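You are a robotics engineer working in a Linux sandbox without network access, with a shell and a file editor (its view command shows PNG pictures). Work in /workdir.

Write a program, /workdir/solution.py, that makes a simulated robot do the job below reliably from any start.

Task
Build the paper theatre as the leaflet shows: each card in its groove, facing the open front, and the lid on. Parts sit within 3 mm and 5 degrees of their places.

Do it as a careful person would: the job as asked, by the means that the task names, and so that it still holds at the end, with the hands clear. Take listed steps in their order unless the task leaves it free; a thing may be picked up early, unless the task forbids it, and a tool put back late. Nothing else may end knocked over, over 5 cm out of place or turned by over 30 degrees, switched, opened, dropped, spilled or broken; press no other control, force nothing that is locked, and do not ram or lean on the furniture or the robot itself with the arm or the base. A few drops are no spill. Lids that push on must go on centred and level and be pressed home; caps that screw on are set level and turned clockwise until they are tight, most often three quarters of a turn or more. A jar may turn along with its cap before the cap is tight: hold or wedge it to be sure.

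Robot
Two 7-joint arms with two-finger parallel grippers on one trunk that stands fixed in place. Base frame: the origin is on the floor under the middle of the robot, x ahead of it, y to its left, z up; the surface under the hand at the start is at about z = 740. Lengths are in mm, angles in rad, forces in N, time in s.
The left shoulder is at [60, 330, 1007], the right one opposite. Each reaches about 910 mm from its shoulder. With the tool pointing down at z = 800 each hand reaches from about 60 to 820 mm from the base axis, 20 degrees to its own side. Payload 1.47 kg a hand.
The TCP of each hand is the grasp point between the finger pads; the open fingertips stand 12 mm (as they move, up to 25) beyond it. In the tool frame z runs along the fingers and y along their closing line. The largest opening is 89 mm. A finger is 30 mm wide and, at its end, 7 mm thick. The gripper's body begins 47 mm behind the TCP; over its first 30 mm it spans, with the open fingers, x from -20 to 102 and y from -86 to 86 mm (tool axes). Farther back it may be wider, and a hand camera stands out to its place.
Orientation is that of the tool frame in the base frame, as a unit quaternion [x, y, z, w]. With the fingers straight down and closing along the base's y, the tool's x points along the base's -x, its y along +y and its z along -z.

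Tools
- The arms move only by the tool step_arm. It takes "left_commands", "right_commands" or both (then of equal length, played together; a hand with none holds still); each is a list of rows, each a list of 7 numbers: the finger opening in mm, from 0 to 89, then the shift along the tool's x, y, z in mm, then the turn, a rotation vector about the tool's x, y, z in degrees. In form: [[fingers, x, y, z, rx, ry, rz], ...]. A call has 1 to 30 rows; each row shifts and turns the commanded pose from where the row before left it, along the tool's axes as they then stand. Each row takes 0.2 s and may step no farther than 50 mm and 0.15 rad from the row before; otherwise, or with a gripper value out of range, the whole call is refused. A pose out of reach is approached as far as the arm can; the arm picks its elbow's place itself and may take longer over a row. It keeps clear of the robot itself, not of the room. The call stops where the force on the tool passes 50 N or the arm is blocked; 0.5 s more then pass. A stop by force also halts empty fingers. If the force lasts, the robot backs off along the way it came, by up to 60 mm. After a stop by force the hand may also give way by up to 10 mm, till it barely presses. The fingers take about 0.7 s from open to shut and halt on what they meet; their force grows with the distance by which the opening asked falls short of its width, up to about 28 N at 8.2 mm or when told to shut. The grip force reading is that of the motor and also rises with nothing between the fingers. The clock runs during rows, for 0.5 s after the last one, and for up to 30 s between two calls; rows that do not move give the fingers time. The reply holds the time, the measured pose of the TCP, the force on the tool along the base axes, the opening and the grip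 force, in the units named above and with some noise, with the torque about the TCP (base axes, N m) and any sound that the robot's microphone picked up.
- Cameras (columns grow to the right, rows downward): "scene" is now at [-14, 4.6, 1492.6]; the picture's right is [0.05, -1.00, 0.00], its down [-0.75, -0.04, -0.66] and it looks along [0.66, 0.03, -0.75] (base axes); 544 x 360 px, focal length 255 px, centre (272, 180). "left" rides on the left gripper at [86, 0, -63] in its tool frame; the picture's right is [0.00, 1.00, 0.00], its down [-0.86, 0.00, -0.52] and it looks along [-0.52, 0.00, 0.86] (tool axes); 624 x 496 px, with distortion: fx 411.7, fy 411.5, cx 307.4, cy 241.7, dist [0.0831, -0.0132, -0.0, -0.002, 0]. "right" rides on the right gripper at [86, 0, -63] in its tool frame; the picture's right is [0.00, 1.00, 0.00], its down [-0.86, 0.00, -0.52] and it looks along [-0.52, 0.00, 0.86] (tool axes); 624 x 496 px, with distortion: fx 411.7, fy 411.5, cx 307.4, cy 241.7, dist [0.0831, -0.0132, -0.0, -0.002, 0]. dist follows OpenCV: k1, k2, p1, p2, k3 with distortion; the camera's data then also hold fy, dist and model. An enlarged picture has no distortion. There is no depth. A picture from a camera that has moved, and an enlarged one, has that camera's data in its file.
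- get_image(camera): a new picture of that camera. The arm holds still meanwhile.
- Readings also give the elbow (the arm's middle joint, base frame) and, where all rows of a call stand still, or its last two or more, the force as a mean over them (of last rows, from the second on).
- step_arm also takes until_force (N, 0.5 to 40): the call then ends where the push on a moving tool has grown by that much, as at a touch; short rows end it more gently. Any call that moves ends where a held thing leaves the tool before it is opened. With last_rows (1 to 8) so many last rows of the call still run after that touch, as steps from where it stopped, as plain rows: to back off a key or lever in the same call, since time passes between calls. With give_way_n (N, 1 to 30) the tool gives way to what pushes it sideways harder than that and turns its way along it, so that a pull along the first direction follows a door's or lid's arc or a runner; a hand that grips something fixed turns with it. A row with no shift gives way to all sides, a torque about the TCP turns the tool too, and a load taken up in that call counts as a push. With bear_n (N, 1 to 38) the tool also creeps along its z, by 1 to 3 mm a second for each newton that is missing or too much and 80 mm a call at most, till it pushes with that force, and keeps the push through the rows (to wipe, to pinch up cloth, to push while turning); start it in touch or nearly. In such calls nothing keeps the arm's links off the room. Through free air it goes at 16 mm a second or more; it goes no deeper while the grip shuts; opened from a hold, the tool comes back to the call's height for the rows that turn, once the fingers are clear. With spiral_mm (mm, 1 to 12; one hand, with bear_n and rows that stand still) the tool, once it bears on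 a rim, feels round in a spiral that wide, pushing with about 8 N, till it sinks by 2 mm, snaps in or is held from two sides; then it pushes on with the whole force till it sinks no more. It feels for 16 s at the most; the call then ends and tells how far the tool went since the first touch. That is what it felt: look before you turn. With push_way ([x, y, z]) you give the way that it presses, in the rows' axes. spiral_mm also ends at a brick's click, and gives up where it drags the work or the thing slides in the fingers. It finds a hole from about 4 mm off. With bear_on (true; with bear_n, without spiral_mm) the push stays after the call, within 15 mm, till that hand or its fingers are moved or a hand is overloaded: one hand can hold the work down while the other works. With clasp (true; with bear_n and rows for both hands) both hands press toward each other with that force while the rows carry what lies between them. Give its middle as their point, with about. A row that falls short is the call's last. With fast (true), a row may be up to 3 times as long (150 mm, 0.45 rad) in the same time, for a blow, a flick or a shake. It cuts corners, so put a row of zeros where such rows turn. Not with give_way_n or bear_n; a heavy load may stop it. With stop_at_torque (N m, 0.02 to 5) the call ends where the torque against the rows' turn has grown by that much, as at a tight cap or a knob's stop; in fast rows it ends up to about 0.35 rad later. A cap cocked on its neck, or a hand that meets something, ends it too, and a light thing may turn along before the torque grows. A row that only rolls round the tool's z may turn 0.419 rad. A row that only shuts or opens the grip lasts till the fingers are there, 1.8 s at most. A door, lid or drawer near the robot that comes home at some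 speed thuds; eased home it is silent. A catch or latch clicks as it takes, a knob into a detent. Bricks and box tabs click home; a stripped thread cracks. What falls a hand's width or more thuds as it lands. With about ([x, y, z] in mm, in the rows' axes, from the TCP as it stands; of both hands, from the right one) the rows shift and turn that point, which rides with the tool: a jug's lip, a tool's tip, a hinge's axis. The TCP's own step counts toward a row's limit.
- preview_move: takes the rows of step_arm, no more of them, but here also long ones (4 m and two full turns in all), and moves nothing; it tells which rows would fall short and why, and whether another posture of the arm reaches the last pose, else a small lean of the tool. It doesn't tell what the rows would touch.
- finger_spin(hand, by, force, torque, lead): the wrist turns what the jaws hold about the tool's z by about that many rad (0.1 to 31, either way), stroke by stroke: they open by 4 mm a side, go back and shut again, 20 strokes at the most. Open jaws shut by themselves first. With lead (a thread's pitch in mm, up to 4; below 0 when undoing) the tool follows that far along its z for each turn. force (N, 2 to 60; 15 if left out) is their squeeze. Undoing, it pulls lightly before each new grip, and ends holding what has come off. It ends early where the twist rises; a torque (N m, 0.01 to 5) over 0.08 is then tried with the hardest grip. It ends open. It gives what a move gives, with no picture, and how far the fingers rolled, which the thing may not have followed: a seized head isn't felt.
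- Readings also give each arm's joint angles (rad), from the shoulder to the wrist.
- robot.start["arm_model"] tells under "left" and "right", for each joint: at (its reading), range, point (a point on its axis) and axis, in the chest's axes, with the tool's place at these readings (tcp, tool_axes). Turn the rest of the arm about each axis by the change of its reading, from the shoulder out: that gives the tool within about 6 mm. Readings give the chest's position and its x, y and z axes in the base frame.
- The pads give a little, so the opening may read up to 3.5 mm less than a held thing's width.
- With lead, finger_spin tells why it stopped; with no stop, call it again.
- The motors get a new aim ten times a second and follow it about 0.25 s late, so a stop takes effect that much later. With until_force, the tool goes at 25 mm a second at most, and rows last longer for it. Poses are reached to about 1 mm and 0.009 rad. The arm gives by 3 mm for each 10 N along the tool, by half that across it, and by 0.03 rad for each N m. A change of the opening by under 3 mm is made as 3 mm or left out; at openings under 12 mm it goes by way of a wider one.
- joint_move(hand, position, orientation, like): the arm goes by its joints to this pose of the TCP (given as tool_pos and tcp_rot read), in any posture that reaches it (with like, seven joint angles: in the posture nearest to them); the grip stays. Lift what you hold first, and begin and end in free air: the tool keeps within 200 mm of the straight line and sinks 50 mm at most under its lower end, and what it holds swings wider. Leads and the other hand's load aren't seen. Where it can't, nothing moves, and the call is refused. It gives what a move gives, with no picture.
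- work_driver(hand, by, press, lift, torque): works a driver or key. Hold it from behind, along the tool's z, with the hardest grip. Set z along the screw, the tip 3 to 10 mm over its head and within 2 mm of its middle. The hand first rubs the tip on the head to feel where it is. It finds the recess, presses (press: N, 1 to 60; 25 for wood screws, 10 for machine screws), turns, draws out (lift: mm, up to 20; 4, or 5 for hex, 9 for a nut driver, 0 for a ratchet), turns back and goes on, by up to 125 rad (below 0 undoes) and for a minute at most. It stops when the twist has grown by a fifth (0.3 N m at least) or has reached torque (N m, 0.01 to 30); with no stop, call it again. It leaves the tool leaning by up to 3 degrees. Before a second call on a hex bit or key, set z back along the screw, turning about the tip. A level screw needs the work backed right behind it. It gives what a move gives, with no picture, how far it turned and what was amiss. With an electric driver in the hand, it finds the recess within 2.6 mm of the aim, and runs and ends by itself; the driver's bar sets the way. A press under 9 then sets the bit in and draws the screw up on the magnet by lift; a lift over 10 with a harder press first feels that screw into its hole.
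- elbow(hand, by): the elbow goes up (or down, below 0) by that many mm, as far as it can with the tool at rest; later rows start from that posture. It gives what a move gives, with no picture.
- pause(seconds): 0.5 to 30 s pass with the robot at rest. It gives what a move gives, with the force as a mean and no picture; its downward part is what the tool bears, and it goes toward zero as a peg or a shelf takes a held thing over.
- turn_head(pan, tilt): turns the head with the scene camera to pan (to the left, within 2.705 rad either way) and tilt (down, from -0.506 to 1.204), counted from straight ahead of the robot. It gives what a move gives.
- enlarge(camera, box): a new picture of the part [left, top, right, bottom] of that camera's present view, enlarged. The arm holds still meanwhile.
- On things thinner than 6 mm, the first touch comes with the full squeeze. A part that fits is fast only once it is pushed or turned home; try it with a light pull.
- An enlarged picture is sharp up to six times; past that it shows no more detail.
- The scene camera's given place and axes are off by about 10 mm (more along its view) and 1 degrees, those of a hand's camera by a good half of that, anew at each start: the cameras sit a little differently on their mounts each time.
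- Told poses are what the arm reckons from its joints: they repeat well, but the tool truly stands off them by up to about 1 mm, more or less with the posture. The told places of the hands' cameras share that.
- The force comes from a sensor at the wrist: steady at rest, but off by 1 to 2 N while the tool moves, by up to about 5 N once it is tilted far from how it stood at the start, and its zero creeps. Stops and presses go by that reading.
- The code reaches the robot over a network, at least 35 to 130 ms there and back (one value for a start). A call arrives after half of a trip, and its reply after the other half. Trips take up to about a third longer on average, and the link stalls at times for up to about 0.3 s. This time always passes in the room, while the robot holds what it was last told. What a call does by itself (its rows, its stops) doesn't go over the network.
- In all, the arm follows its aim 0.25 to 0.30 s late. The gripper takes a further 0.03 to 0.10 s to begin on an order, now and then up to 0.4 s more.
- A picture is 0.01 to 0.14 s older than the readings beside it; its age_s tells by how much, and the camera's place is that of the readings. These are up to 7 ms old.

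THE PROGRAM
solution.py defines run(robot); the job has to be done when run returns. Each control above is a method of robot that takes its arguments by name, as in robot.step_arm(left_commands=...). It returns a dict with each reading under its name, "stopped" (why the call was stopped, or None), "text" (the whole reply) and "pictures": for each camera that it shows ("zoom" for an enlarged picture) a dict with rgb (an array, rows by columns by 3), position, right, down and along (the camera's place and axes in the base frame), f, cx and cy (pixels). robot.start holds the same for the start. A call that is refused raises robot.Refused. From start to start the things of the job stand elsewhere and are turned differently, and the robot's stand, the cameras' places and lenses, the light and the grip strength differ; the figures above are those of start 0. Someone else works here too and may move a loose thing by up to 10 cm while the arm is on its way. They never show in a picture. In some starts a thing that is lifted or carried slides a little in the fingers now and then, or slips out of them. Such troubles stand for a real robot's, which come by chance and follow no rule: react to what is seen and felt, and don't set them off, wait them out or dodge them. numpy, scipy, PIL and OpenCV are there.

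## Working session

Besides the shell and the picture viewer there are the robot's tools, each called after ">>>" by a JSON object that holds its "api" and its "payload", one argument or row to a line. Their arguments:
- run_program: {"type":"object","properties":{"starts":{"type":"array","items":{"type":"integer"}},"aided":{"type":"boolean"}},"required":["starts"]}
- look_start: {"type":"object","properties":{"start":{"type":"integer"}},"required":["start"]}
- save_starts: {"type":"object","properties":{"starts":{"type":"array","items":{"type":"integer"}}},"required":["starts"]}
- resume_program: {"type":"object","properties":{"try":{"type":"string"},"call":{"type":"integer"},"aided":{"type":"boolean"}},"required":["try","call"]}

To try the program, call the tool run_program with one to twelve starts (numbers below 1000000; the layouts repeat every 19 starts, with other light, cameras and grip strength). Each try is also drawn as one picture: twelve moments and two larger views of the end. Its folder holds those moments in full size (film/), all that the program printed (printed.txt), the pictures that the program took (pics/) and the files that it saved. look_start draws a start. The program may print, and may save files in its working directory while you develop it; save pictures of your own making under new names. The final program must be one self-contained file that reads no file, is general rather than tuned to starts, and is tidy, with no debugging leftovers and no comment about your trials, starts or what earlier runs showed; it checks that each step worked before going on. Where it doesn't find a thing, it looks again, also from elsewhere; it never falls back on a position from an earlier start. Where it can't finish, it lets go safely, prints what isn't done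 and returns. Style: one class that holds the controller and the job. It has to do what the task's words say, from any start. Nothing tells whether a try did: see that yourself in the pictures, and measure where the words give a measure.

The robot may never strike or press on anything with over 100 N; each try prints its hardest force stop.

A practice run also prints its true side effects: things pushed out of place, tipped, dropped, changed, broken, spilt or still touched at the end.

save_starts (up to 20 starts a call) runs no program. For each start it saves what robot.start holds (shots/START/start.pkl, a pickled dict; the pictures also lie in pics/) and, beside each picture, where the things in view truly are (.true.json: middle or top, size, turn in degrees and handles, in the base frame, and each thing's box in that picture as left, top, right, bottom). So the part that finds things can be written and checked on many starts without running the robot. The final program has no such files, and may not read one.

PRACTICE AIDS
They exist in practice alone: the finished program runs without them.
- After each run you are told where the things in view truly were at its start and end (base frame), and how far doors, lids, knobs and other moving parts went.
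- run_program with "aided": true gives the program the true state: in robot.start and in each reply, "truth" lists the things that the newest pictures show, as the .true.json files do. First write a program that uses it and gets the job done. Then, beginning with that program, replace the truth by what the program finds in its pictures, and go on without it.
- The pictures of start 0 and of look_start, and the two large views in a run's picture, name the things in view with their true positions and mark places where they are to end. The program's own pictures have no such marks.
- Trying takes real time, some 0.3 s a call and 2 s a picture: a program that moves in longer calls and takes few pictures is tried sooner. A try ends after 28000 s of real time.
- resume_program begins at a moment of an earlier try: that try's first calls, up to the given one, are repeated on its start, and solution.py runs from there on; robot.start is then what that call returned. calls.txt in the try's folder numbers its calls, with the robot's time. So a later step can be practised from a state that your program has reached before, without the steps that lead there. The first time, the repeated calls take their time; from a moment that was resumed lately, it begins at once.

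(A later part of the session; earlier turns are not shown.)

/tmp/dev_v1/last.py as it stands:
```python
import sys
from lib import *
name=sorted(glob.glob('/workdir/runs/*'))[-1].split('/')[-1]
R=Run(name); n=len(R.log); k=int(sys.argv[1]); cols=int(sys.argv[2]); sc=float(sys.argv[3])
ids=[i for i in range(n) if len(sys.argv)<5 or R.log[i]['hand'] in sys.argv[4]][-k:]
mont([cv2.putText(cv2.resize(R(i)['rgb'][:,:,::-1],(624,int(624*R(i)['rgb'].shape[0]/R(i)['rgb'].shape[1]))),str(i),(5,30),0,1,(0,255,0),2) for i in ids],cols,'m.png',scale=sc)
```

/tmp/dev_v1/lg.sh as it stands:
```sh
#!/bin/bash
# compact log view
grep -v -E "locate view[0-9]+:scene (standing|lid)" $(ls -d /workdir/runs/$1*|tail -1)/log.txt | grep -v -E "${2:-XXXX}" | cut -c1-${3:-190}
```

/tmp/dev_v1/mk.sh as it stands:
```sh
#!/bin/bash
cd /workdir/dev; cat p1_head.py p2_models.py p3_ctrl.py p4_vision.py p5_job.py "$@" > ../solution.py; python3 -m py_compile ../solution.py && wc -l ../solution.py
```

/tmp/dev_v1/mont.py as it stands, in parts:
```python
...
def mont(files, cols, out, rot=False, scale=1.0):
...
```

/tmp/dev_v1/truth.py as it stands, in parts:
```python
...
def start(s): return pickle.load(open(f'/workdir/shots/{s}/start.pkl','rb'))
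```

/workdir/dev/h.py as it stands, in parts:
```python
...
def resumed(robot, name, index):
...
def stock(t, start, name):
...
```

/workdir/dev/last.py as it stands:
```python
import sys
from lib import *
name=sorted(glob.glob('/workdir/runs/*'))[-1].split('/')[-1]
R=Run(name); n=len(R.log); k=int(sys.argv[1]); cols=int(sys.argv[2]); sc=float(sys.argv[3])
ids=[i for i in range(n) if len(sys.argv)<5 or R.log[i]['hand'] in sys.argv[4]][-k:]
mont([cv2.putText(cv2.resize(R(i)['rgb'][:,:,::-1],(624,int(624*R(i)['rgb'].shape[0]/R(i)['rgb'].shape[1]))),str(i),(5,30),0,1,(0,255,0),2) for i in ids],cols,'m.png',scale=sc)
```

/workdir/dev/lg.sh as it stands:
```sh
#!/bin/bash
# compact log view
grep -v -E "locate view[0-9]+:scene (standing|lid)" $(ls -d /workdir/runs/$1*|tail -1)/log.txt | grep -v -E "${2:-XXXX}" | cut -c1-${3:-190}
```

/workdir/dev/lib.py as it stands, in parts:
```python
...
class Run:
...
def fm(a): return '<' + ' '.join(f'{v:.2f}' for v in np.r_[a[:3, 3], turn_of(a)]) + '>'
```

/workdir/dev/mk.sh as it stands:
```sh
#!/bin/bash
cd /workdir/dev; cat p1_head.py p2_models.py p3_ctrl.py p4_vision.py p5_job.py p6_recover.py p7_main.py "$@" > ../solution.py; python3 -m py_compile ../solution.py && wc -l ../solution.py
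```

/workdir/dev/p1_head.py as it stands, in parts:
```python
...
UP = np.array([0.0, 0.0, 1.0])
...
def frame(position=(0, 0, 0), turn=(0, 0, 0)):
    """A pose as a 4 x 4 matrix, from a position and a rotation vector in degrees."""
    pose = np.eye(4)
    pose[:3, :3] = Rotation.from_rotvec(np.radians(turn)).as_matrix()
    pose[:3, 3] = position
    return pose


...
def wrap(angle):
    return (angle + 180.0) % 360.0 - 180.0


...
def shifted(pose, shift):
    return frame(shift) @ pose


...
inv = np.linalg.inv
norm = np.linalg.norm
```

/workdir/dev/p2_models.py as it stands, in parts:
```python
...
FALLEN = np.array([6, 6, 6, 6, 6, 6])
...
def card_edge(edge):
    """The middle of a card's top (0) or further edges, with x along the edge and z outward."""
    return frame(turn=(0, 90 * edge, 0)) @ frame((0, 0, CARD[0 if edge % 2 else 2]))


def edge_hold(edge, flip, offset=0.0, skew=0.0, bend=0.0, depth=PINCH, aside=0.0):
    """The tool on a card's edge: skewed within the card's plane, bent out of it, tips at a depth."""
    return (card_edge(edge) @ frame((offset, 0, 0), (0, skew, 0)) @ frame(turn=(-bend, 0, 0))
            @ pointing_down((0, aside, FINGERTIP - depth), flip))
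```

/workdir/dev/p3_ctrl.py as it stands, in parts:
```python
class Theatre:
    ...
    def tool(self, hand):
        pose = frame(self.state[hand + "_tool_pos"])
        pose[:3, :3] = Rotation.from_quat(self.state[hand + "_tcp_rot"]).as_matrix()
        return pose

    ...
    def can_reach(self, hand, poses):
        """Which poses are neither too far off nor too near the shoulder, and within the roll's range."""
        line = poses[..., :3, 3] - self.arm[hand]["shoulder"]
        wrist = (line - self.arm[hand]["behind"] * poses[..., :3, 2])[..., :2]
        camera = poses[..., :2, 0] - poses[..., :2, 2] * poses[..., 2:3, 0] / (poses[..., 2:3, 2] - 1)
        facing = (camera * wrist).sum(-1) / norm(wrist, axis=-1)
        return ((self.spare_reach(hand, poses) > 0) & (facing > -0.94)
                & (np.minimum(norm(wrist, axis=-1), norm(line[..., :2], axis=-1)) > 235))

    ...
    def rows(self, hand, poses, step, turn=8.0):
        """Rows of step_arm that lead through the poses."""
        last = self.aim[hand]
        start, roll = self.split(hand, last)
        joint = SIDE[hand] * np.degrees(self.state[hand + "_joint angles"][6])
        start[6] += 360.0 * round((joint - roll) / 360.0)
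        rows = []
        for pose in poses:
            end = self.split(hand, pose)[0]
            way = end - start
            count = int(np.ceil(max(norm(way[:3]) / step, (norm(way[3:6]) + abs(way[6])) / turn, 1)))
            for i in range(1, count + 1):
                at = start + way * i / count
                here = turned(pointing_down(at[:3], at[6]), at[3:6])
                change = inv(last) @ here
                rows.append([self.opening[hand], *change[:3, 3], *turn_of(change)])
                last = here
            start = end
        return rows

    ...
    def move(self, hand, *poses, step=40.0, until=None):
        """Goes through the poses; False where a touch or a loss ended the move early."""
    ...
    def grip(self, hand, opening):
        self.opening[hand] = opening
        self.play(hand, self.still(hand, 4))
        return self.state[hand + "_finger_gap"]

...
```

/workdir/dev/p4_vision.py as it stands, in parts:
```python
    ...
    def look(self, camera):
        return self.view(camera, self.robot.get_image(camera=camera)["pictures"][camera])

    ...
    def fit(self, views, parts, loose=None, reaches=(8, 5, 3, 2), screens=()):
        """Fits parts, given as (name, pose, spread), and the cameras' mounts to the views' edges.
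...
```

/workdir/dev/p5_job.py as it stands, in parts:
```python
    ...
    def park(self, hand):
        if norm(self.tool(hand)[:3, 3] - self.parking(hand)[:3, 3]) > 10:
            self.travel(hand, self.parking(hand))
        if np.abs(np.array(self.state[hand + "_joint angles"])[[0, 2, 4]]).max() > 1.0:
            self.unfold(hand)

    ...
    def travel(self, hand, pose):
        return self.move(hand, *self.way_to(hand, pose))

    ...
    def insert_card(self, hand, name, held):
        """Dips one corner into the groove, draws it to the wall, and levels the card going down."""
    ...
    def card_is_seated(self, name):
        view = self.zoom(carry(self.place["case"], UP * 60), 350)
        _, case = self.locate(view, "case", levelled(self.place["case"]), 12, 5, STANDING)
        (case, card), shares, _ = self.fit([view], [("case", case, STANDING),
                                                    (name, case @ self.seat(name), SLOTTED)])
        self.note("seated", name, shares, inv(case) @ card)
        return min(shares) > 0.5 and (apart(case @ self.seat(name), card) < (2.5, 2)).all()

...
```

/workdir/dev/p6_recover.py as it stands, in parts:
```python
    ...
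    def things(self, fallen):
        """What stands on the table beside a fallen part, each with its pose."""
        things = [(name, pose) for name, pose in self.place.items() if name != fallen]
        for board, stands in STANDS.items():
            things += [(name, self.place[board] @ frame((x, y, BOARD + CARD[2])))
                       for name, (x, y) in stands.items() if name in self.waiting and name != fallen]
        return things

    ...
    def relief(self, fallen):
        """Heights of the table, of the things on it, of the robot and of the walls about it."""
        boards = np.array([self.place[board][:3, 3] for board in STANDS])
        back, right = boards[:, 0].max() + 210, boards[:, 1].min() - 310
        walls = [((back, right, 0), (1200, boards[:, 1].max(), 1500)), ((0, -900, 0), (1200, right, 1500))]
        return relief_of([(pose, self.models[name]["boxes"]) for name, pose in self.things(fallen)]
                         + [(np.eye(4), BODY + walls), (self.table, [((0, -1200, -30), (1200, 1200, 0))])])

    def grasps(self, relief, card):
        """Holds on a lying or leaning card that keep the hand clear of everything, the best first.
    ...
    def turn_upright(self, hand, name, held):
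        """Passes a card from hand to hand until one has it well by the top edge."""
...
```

View /workdir/dev/m.png

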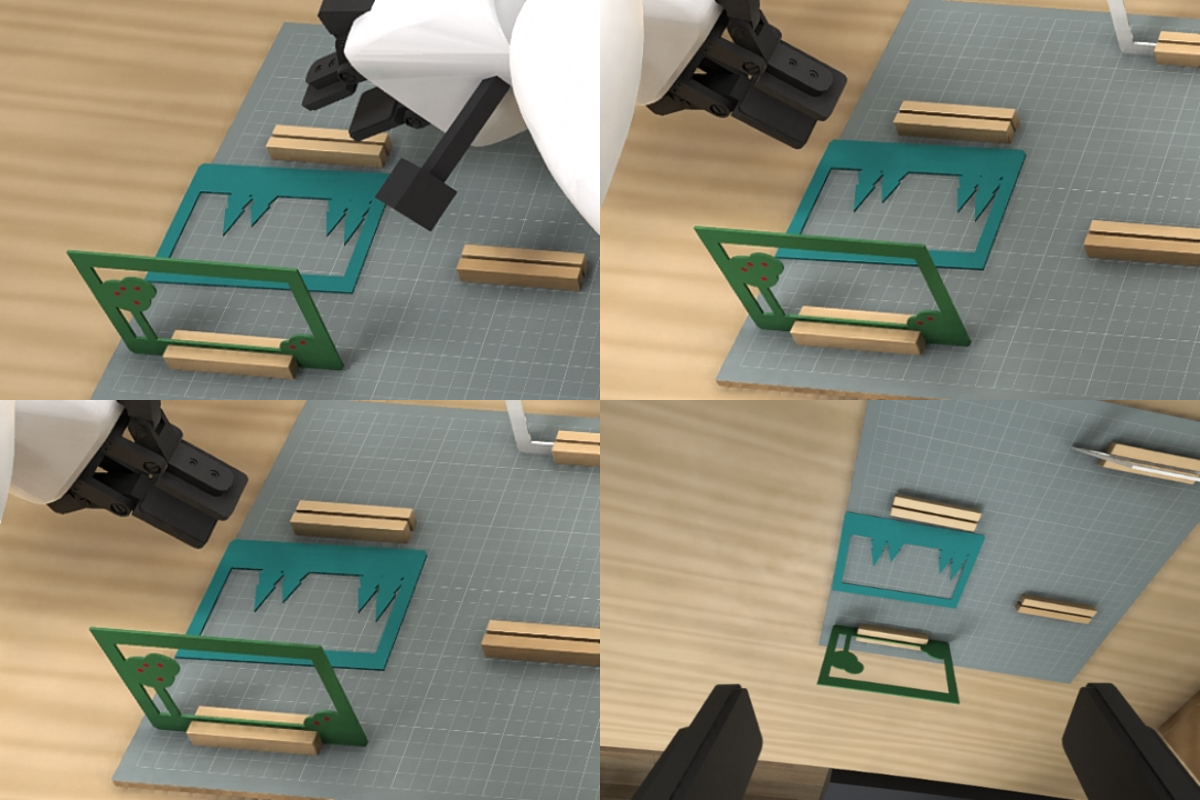

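```bash
cd /workdir/dev; cat > x12.py <<'EOF'

def _run(robot):
    t = resumed(robot, '026_start120', 34); stock(t, 120, 'pine'); h = 'left'
    t.park(h)
    card = frame((597.51, 454.38, 753.43), (62.52, 62.60, 73.42))
    for g in t.grasps(t.relief('pine'), card)[:5]: t.note(g)
    hold = (3, 0, 35.0, 0, 34.0, 8, 8.5); op = 18.0
    grasp, side = card @ edge_hold(*hold), card @ card_edge(3); t.opening[h] = op
    outward = side[:3, 2] * (1, 1, 0) / norm(side[:2, 2])
    t.travel(h, shifted(grasp @ frame((0, 0, -30)), 2.5 * outward))
    t.move(h, shifted(grasp, 2.5 * outward + 5 * UP), shifted(grasp, 2.5 * outward - 1.5 * UP), step=2.5, until=3)
    t.note('down', t.tool(h)[:3, 3] - grasp[:3, 3], t.state[h + '_wrist_force']); t.look(h)
    t.move(h, shifted(grasp, UP * (t.tool(h)[2, 3] - grasp[2, 3])), step=2); t.look(h)
    t.grip(h, 0.0); t.note(t.state[h + '_wrist_force'], t.state[h + '_torque']); t.look(h)
    for dz in (10, 20, 40):
        t.move(h, shifted(t.aim[h], UP * dz - outward * dz * 0.2), step=3); t.look(h); t.note(t.state[h + '_finger_gap'], t.state[h + '_wrist_force'])
    hand, held = t.turn_upright(h, 'pine', inv(edge_hold(3, 0, 35.0, 0, 0, 8)))
    t.insert_card(hand, 'pine', held); t.park(hand); t.card_is_seated('pine')
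EOF
./mk.sh debug.py h.py x12.py
```

```text
1460 ../solution.py
```

>>> {"api": "resume_program", "payload": {
  "try": "026_start120",
  "call": 94
}}

```text
start 120: the program ran to its end; ended at 236 s after 18 calls; force stops 0; side effects: none; picture: runs/029_start120/film.png
truly, at the start (base frame, mm): theatre case middle [608.0, 122.0, 791.0], turned 88.0 degrees; sky card middle [705.0, -291.0, 791.0], turned -90.0 degrees; mountain card middle [563.0, 312.0, 791.0], turned -90.0 degrees; pine card middle [642.0, 453.0, 791.0], turned -90.0 degrees; cottage card middle [610.0, -296.0, 791.0], turned -90.0 degrees; orchard card middle [487.0, 452.0, 791.0], turned -90.0 degrees; fence card middle [656.0, -156.0, 791.0], turned -90.0 degrees; arch card middle [721.0, 313.0, 791.0], turned -90.0 degrees; theatre lid middle [512.0, -166.0, 763.0], turned -90.0 degrees; paper theatre parts board middle [592.0, -221.0, 749.0], turned -90.0 degrees; paper theatre parts board middle [604.0, 382.0, 749.0], turned -90.0 degrees
truly, at the end (base frame, mm): theatre case middle [451.0, 31.0, 791.0], turned -90.0 degrees; sky card middle [493.0, 31.0, 797.0], turned -90.0 degrees; mountain card middle [478.0, 31.0, 797.0], turned -90.0 degrees; pine card middle [609.0, 466.0, 754.0], turned -93.0 degrees; cottage card middle [610.0, -296.0, 791.0], turned -90.0 degrees; orchard card middle [497.0, 444.0, 791.0], turned -87.0 degrees; fence card middle [656.0, -156.0, 791.0], turned -90.0 degrees; arch card middle [733.0, 316.0, 791.0], turned -87.0 degrees; theatre lid middle [512.0, -166.0, 763.0], turned -90.0 degrees; paper theatre parts board middle [592.0, -221.0, 749.0], turned -90.0 degrees
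RuntimeError: the pine card slipped out of the fingers
```

```bash
cd /workdir/dev; ./lg.sh 029 "^  " 200; python3 last.py 6 3 0.62 left
```

```text
195.6 #2 [left True 24 [3 0 35.00 0 34.02 7 11.50]]
195.6 #2 [left True 24 [1 0 -35.00 0 33.98 7 11.50]]
195.6 #2 [left True 24 [1 180 -35.00 0 33.98 7 11.50]]
195.6 #2 [left True 24 [1 0 -35.00 0 33.98 4 11.50]]
195.6 #2 [left True 24 [1 180 -35.00 0 33.98 4 11.50]]
212.7 #5 down [-0.17 -1.98 -0.38] [0.50 -0.40 0.80]
215.8 #9 grip left 0.00 -> 0.00
215.8 #9 [0.30 0.10 0.00] [0.00 0.01 0.04]
217.6 #12 0.00 [0.20 0.20 0.00]
220.1 #14 0.00 [0.30 0.10 -0.10]
223.9 #16 0.00 [0.40 0.30 0.00]
235.9 #18 RAISED read_faces the pine card slipped out of the fingers
Traceback (most recent call last):
RuntimeError: the pine card slipped out of the fingers
real 35
```

View /workdir/dev/m.png

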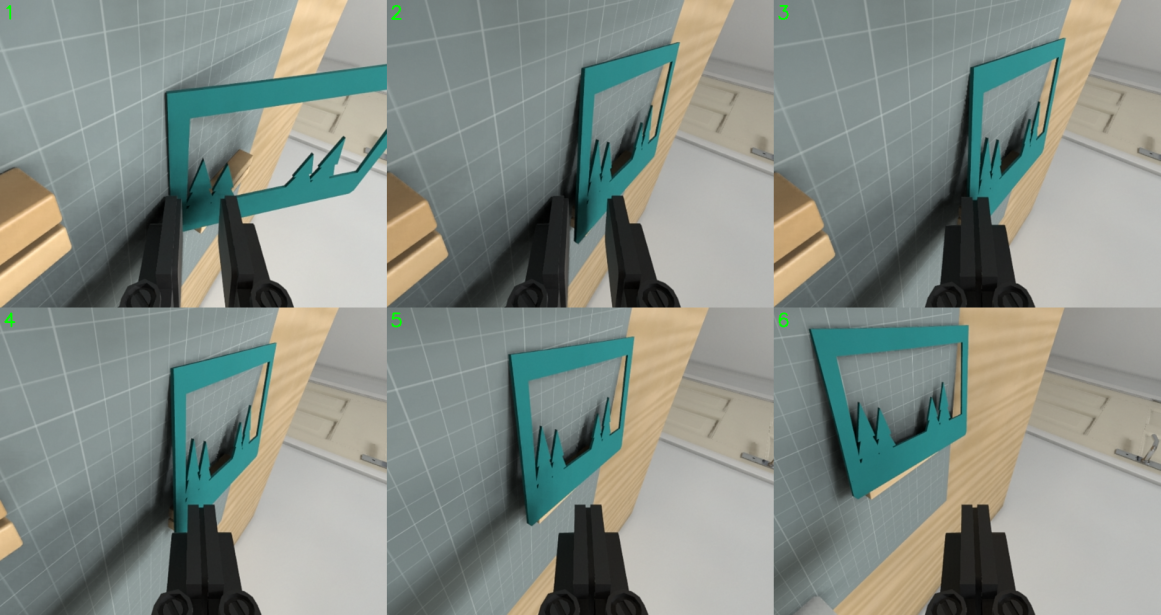

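```bash
cd /workdir/dev; python3 - <<'EOF'
s=open('x12.py').read()
s=s.replace("    for g in t.grasps(t.relief('pine'), card)[:5]: t.note(g)\n","")
s=s.replace("    t.move(h, shifted(grasp, 2.5 * outward + 5 * UP), shifted(grasp, 2.5 * outward - 1.5 * UP), step=2.5, until=3)","""    v = t.look(h); (c2,), sh, _ = t.fit([v], [('pine', card, FALLEN / 4)], reaches=(14, 8, 5, 3), screens=t.things('pine')); t.note('refit', sh, inv(card) @ c2)
    t.move(h, shifted(grasp @ frame((0, 0, 1.5)), 2.5 * outward), step=2.5, until=3)""")
open('x12.py','w').write(s)
EOF
./mk.sh debug.py h.py x12.py
```

```text
1460 ../solution.py
```

>>> {"api": "resume_program", "payload": {
  "try": "026_start120",
  "call": 94
}}

```text
start 120: the program ran to its end; ended at 236 s after 20 calls; force stops 0; side effects: none; picture: runs/030_start120/film.png
truly, at the start (base frame, mm): theatre case middle [608.0, 122.0, 791.0], turned 88.0 degrees; sky card middle [705.0, -291.0, 791.0], turned -90.0 degrees; mountain card middle [563.0, 312.0, 791.0], turned -90.0 degrees; pine card middle [642.0, 453.0, 791.0], turned -90.0 degrees; cottage card middle [610.0, -296.0, 791.0], turned -90.0 degrees; orchard card middle [487.0, 452.0, 791.0], turned -90.0 degrees; fence card middle [656.0, -156.0, 791.0], turned -90.0 degrees; arch card middle [721.0, 313.0, 791.0], turned -90.0 degrees; theatre lid middle [512.0, -166.0, 763.0], turned -90.0 degrees; paper theatre parts board middle [592.0, -221.0, 749.0], turned -90.0 degrees; paper theatre parts board middle [604.0, 382.0, 749.0], turned -90.0 degrees
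truly, at the end (base frame, mm): theatre case middle [451.0, 31.0, 791.0], turned -90.0 degrees; sky card middle [493.0, 31.0, 797.0], turned -90.0 degrees; mountain card middle [478.0, 31.0, 797.0], turned -90.0 degrees; pine card middle [608.0, 452.0, 753.0], turned -87.0 degrees; cottage card middle [610.0, -296.0, 791.0], turned -90.0 degrees; orchard card middle [499.0, 444.0, 791.0], turned -87.0 degrees; fence card middle [656.0, -156.0, 791.0], turned -90.0 degrees; arch card middle [735.0, 316.0, 791.0], turned -87.0 degrees; theatre lid middle [512.0, -166.0, 763.0], turned -90.0 degrees; paper theatre parts board middle [592.0, -221.0, 749.0], turned -90.0 degrees
RuntimeError: the pine card slipped out of the fingers
```

```bash
cd /workdir/dev; ./lg.sh 030 "^  |scene case" 200; python3 - <<'EOF'
from lib import *
R=Run('030'); mont([R(i)['rgb'][:,:,::-1] for i in range(2,8)],3,'m.png',scale=0.55)
EOF
```

```text
201.2 #4 refit [0.95] <-1.31 -0.76 -0.26 0.76 0.16 0.04>
205.1 #6 down [-1.57 -21.68 14.62] [0.20 0.30 0.30]
215.7 #11 grip left 0.00 -> 0.00
215.7 #11 [0.40 0.10 -0.20] [0.03 0.02 0.05]
217.6 #14 0.00 [0.30 0.20 -0.10]
220.0 #16 0.00 [0.30 0.30 0.00]
223.8 #18 0.00 [0.30 0.30 -0.10]
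235.7 #20 RAISED read_faces the pine card slipped out of the fingers
Traceback (most recent call last):
RuntimeError: the pine card slipped out of the fingers
real 35
```

View /workdir/dev/m.png

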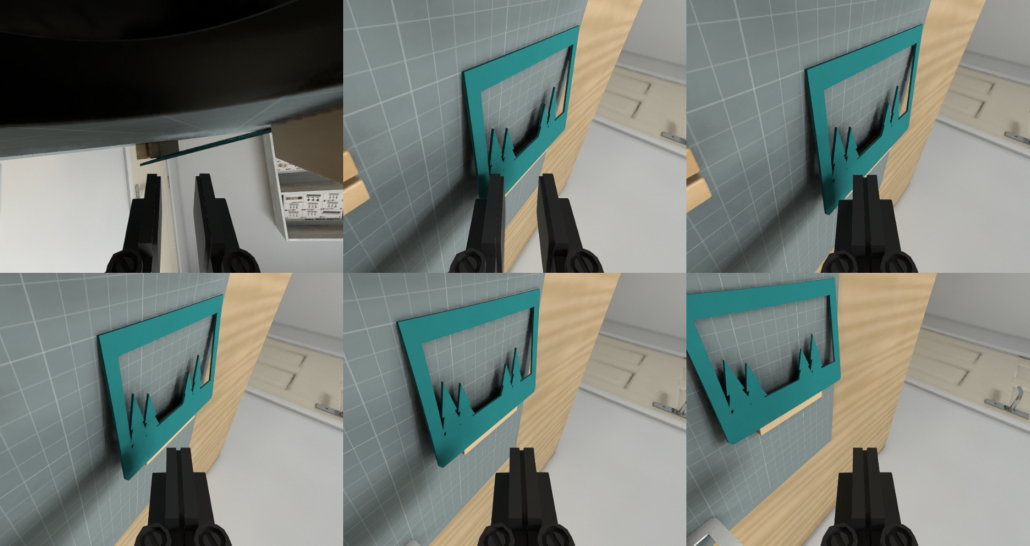

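```bash
cd /workdir/dev; grep STOP ../runs/029*/log.txt ../runs/030*/log.txt | cut -c1-260; python3 - <<'EOF'
from lib import *
R=Run('030')
for i in range(0,5):
    st=R.log[i]['st']; R(i); print(st['t'],fm(R.t.tool('left')),st['left_joint angles'],st['left_elbow'],R.log[i]['pic'].get('age_s'))
EOF
tail -22 ../runs/030*/calls.txt | head -9 | cut -c1-200
```

```text
../runs/030_start120/log.txt:   STOP #5 step_arm: stopped in row 11 (left hand): the force on the tool changed by as much as  F [0.3, 0.4, 0.4] [0.2, -0.1, -0.4] T [-0.03, 0.05, 0.03] [0.03, 0.04, -0.02] gap 18.1 20.0
193.7 <636.70 443.50 975.40 -126.74 126.02 -1.97> [0.176, 0.408, -0.466, 1.534, 0.199, 1.215, -1.887] [221.0, 324.9, 1257.1] 0.032
201.2 <627.00 358.20 791.70 -6.55 151.44 80.98> [0.49, 0.761, -0.269, 1.714, -0.902, 1.117, -2.183] [277.0, 230.0, 1184.3] 0.041
205.1 <628.00 363.40 789.90 -81.22 104.15 50.65> [0.627, 0.796, -0.452, 1.733, -0.785, 1.025, -1.004] [270.1, 206.9, 1178.1] 0.029
214.1 <628.30 384.60 789.50 -7.24 151.81 80.47> [1.244, 1.705, -1.429, 1.751, 0.794, 0.991, 3.06] [202.0, 73.0, 960.0] 0.022
215.7 <629.40 385.00 789.40 -7.24 151.81 80.47> [1.241, 1.705, -1.429, 1.747, 0.792, 0.991, 3.061] [203.0, 73.1, 959.8] 0.027
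93 192.7 s step_arm
94 193.7 s pause
95 193.8 s get_image
96 195.6 s step_arm
97 201.2 s step_arm
98 201.2 s get_image
99 204.0 s step_arm
100 205.1 s pause
101 205.1 s get_image
```

```bash
cd /workdir/dev; python3 - <<'EOF'
s=open('p3_ctrl.py').read()
s=s.replace('''            way = end - start
''','''            if abs(wrap(end[6] - start[6])) < 20:
                end[6] = start[6] + wrap(end[6] - start[6])
            way = end - start
''')
s=s.replace('''        camera = poses[..., :2, 0] - poses[..., :2, 2] * poses[..., 2:3, 0] / (poses[..., 2:3, 2] - 1)
        facing = (camera * wrist).sum(-1) / norm(wrist, axis=-1)
''','''        facing = (poses[..., :2, 0] * wrist).sum(-1) / norm(wrist, axis=-1)
''')
open('p3_ctrl.py','w').write(s)
EOF
./mk.sh debug.py h.py x12.py
```

```text
1461 ../solution.py
```

>>> {"api": "resume_program", "payload": {
  "try": "026_start120",
  "call": 94
}}

```text
start 120: the program ran to its end; ended at 277 s after 42 calls; force stops 0; side effects: none; picture: runs/031_start120/film.png
truly, at the start (base frame, mm): theatre case middle [608.0, 122.0, 791.0], turned 88.0 degrees; sky card middle [705.0, -291.0, 791.0], turned -90.0 degrees; mountain card middle [563.0, 312.0, 791.0], turned -90.0 degrees; pine card middle [642.0, 453.0, 791.0], turned -90.0 degrees; cottage card middle [610.0, -296.0, 791.0], turned -90.0 degrees; orchard card middle [487.0, 452.0, 791.0], turned -90.0 degrees; fence card middle [656.0, -156.0, 791.0], turned -90.0 degrees; arch card middle [721.0, 313.0, 791.0], turned -90.0 degrees; theatre lid middle [512.0, -166.0, 763.0], turned -90.0 degrees; paper theatre parts board middle [592.0, -221.0, 749.0], turned -90.0 degrees; paper theatre parts board middle [604.0, 382.0,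 749.0], turned -90.0 degrees
truly, at the end (base frame, mm): theatre case middle [451.0, 31.0, 791.0], turned -90.0 degrees; sky card middle [493.0, 31.0, 797.0], turned -90.0 degrees; mountain card middle [478.0, 31.0, 797.0], turned -90.0 degrees; pine card middle [463.0, 30.0, 797.0], turned -90.0 degrees; cottage card middle [610.0, -296.0, 791.0], turned -90.0 degrees; orchard card middle [489.0, 452.0, 791.0], turned -90.0 degrees; fence card middle [656.0, -156.0, 791.0], turned -90.0 degrees; arch card middle [722.0, 313.0, 791.0], turned -90.0 degrees; theatre lid middle [512.0, -166.0, 763.0], turned -90.0 degrees; paper theatre parts board middle [604.0, 382.0, 749.0], turned -90.0 degrees; paper theatre parts board middle [592.0, -221.0, 749.0], turned -90.0 degrees
```

```bash
cd /workdir/dev; ./lg.sh 031 "^  [^ ]|^    |scene case" 200; python3 - <<'EOF'
from lib import *
R=Run('031'); mont([R(i)['rgb'][:,:,::-1] for i in range(2,8)],3,'m.png',scale=0.55)
EOF
```

```text
201.2 #4 refit [0.97] <-1.08 -0.91 -0.18 0.73 0.23 0.08>
204.8 #5 down [-0.67 -0.88 -0.78] [0.40 0.30 0.20]
207.7 #9 grip left 0.00 -> 5.20
207.7 #9 [0.00 0.30 1.30] [0.18 0.12 0.04]
209.6 #12 4.40 [0.20 -0.60 1.00]
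212.0 #14 3.30 [0.00 0.50 0.70]
215.8 #16 1.50 [0.40 0.10 -0.20]
222.4 #18 locate view8:scene pine -> [1.00 <430.37 -38.75 991.12 -102.51 102.84 39.31>]
228.1 #20 locate view9:scene pine -> [0.98 <430.27 13.72 939.70 37.40 37.41 -84.43>]
228.1 #20 faces pine [[-0.67 [180 0 0]] [-0.08 [0 0 180]] [-0.33 [0 0 0]] [1.00 [0 180 0]]]
228.1 #20 read_faces -> <37.97 0.10 74.48 -0.05 92.91 0.02>
233.8 #22 locate view10:scene pine -> [1.00 <430.97 -0.77 981.66 35.43 -35.31 84.91>]
246.2 #26 grip right 0.00 -> 1.10
246.2 #26 both [0.10 0.20 0.10] [0.00 0.00 -0.50]
248.0 #27 grip left 30.00 -> 30.00
252.5 #29 hand_over -> <0.00 0.00 50.00 -0.00 -180.00 -0.00>
259.9 #33 locate view11:scene pine -> [0.98 <462.72 31.17 919.17 3.49 3.41 -90.52>]
259.9 #33 sight pine [0.89 0.92] <1.23 11.68 179.29 -0.08 4.36 -0.52> <1.84 -0.72 50.17 0.55 -179.80 -0.18> <451.12 32.49 739.96 0.12 -0.18 -90.16>
261.7 #36 locate view13:scene pine -> [1.00 <463.33 31.06 897.63 3.41 3.46 -90.02>]
261.7 #36 sight pine [0.89 0.90] <1.26 12.61 157.37 -0.14 4.33 0.04> <2.02 -0.25 50.17 0.52 -179.67 -0.07> <451.24 32.69 739.99 0.10 -0.15 -90.14>
272.9 #40 grip right 20.00 -> 20.00
277.3 #42 seated pine [0.88 0.84] <-0.00 11.99 56.91 -0.06 -0.02 0.01>
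real 95
```

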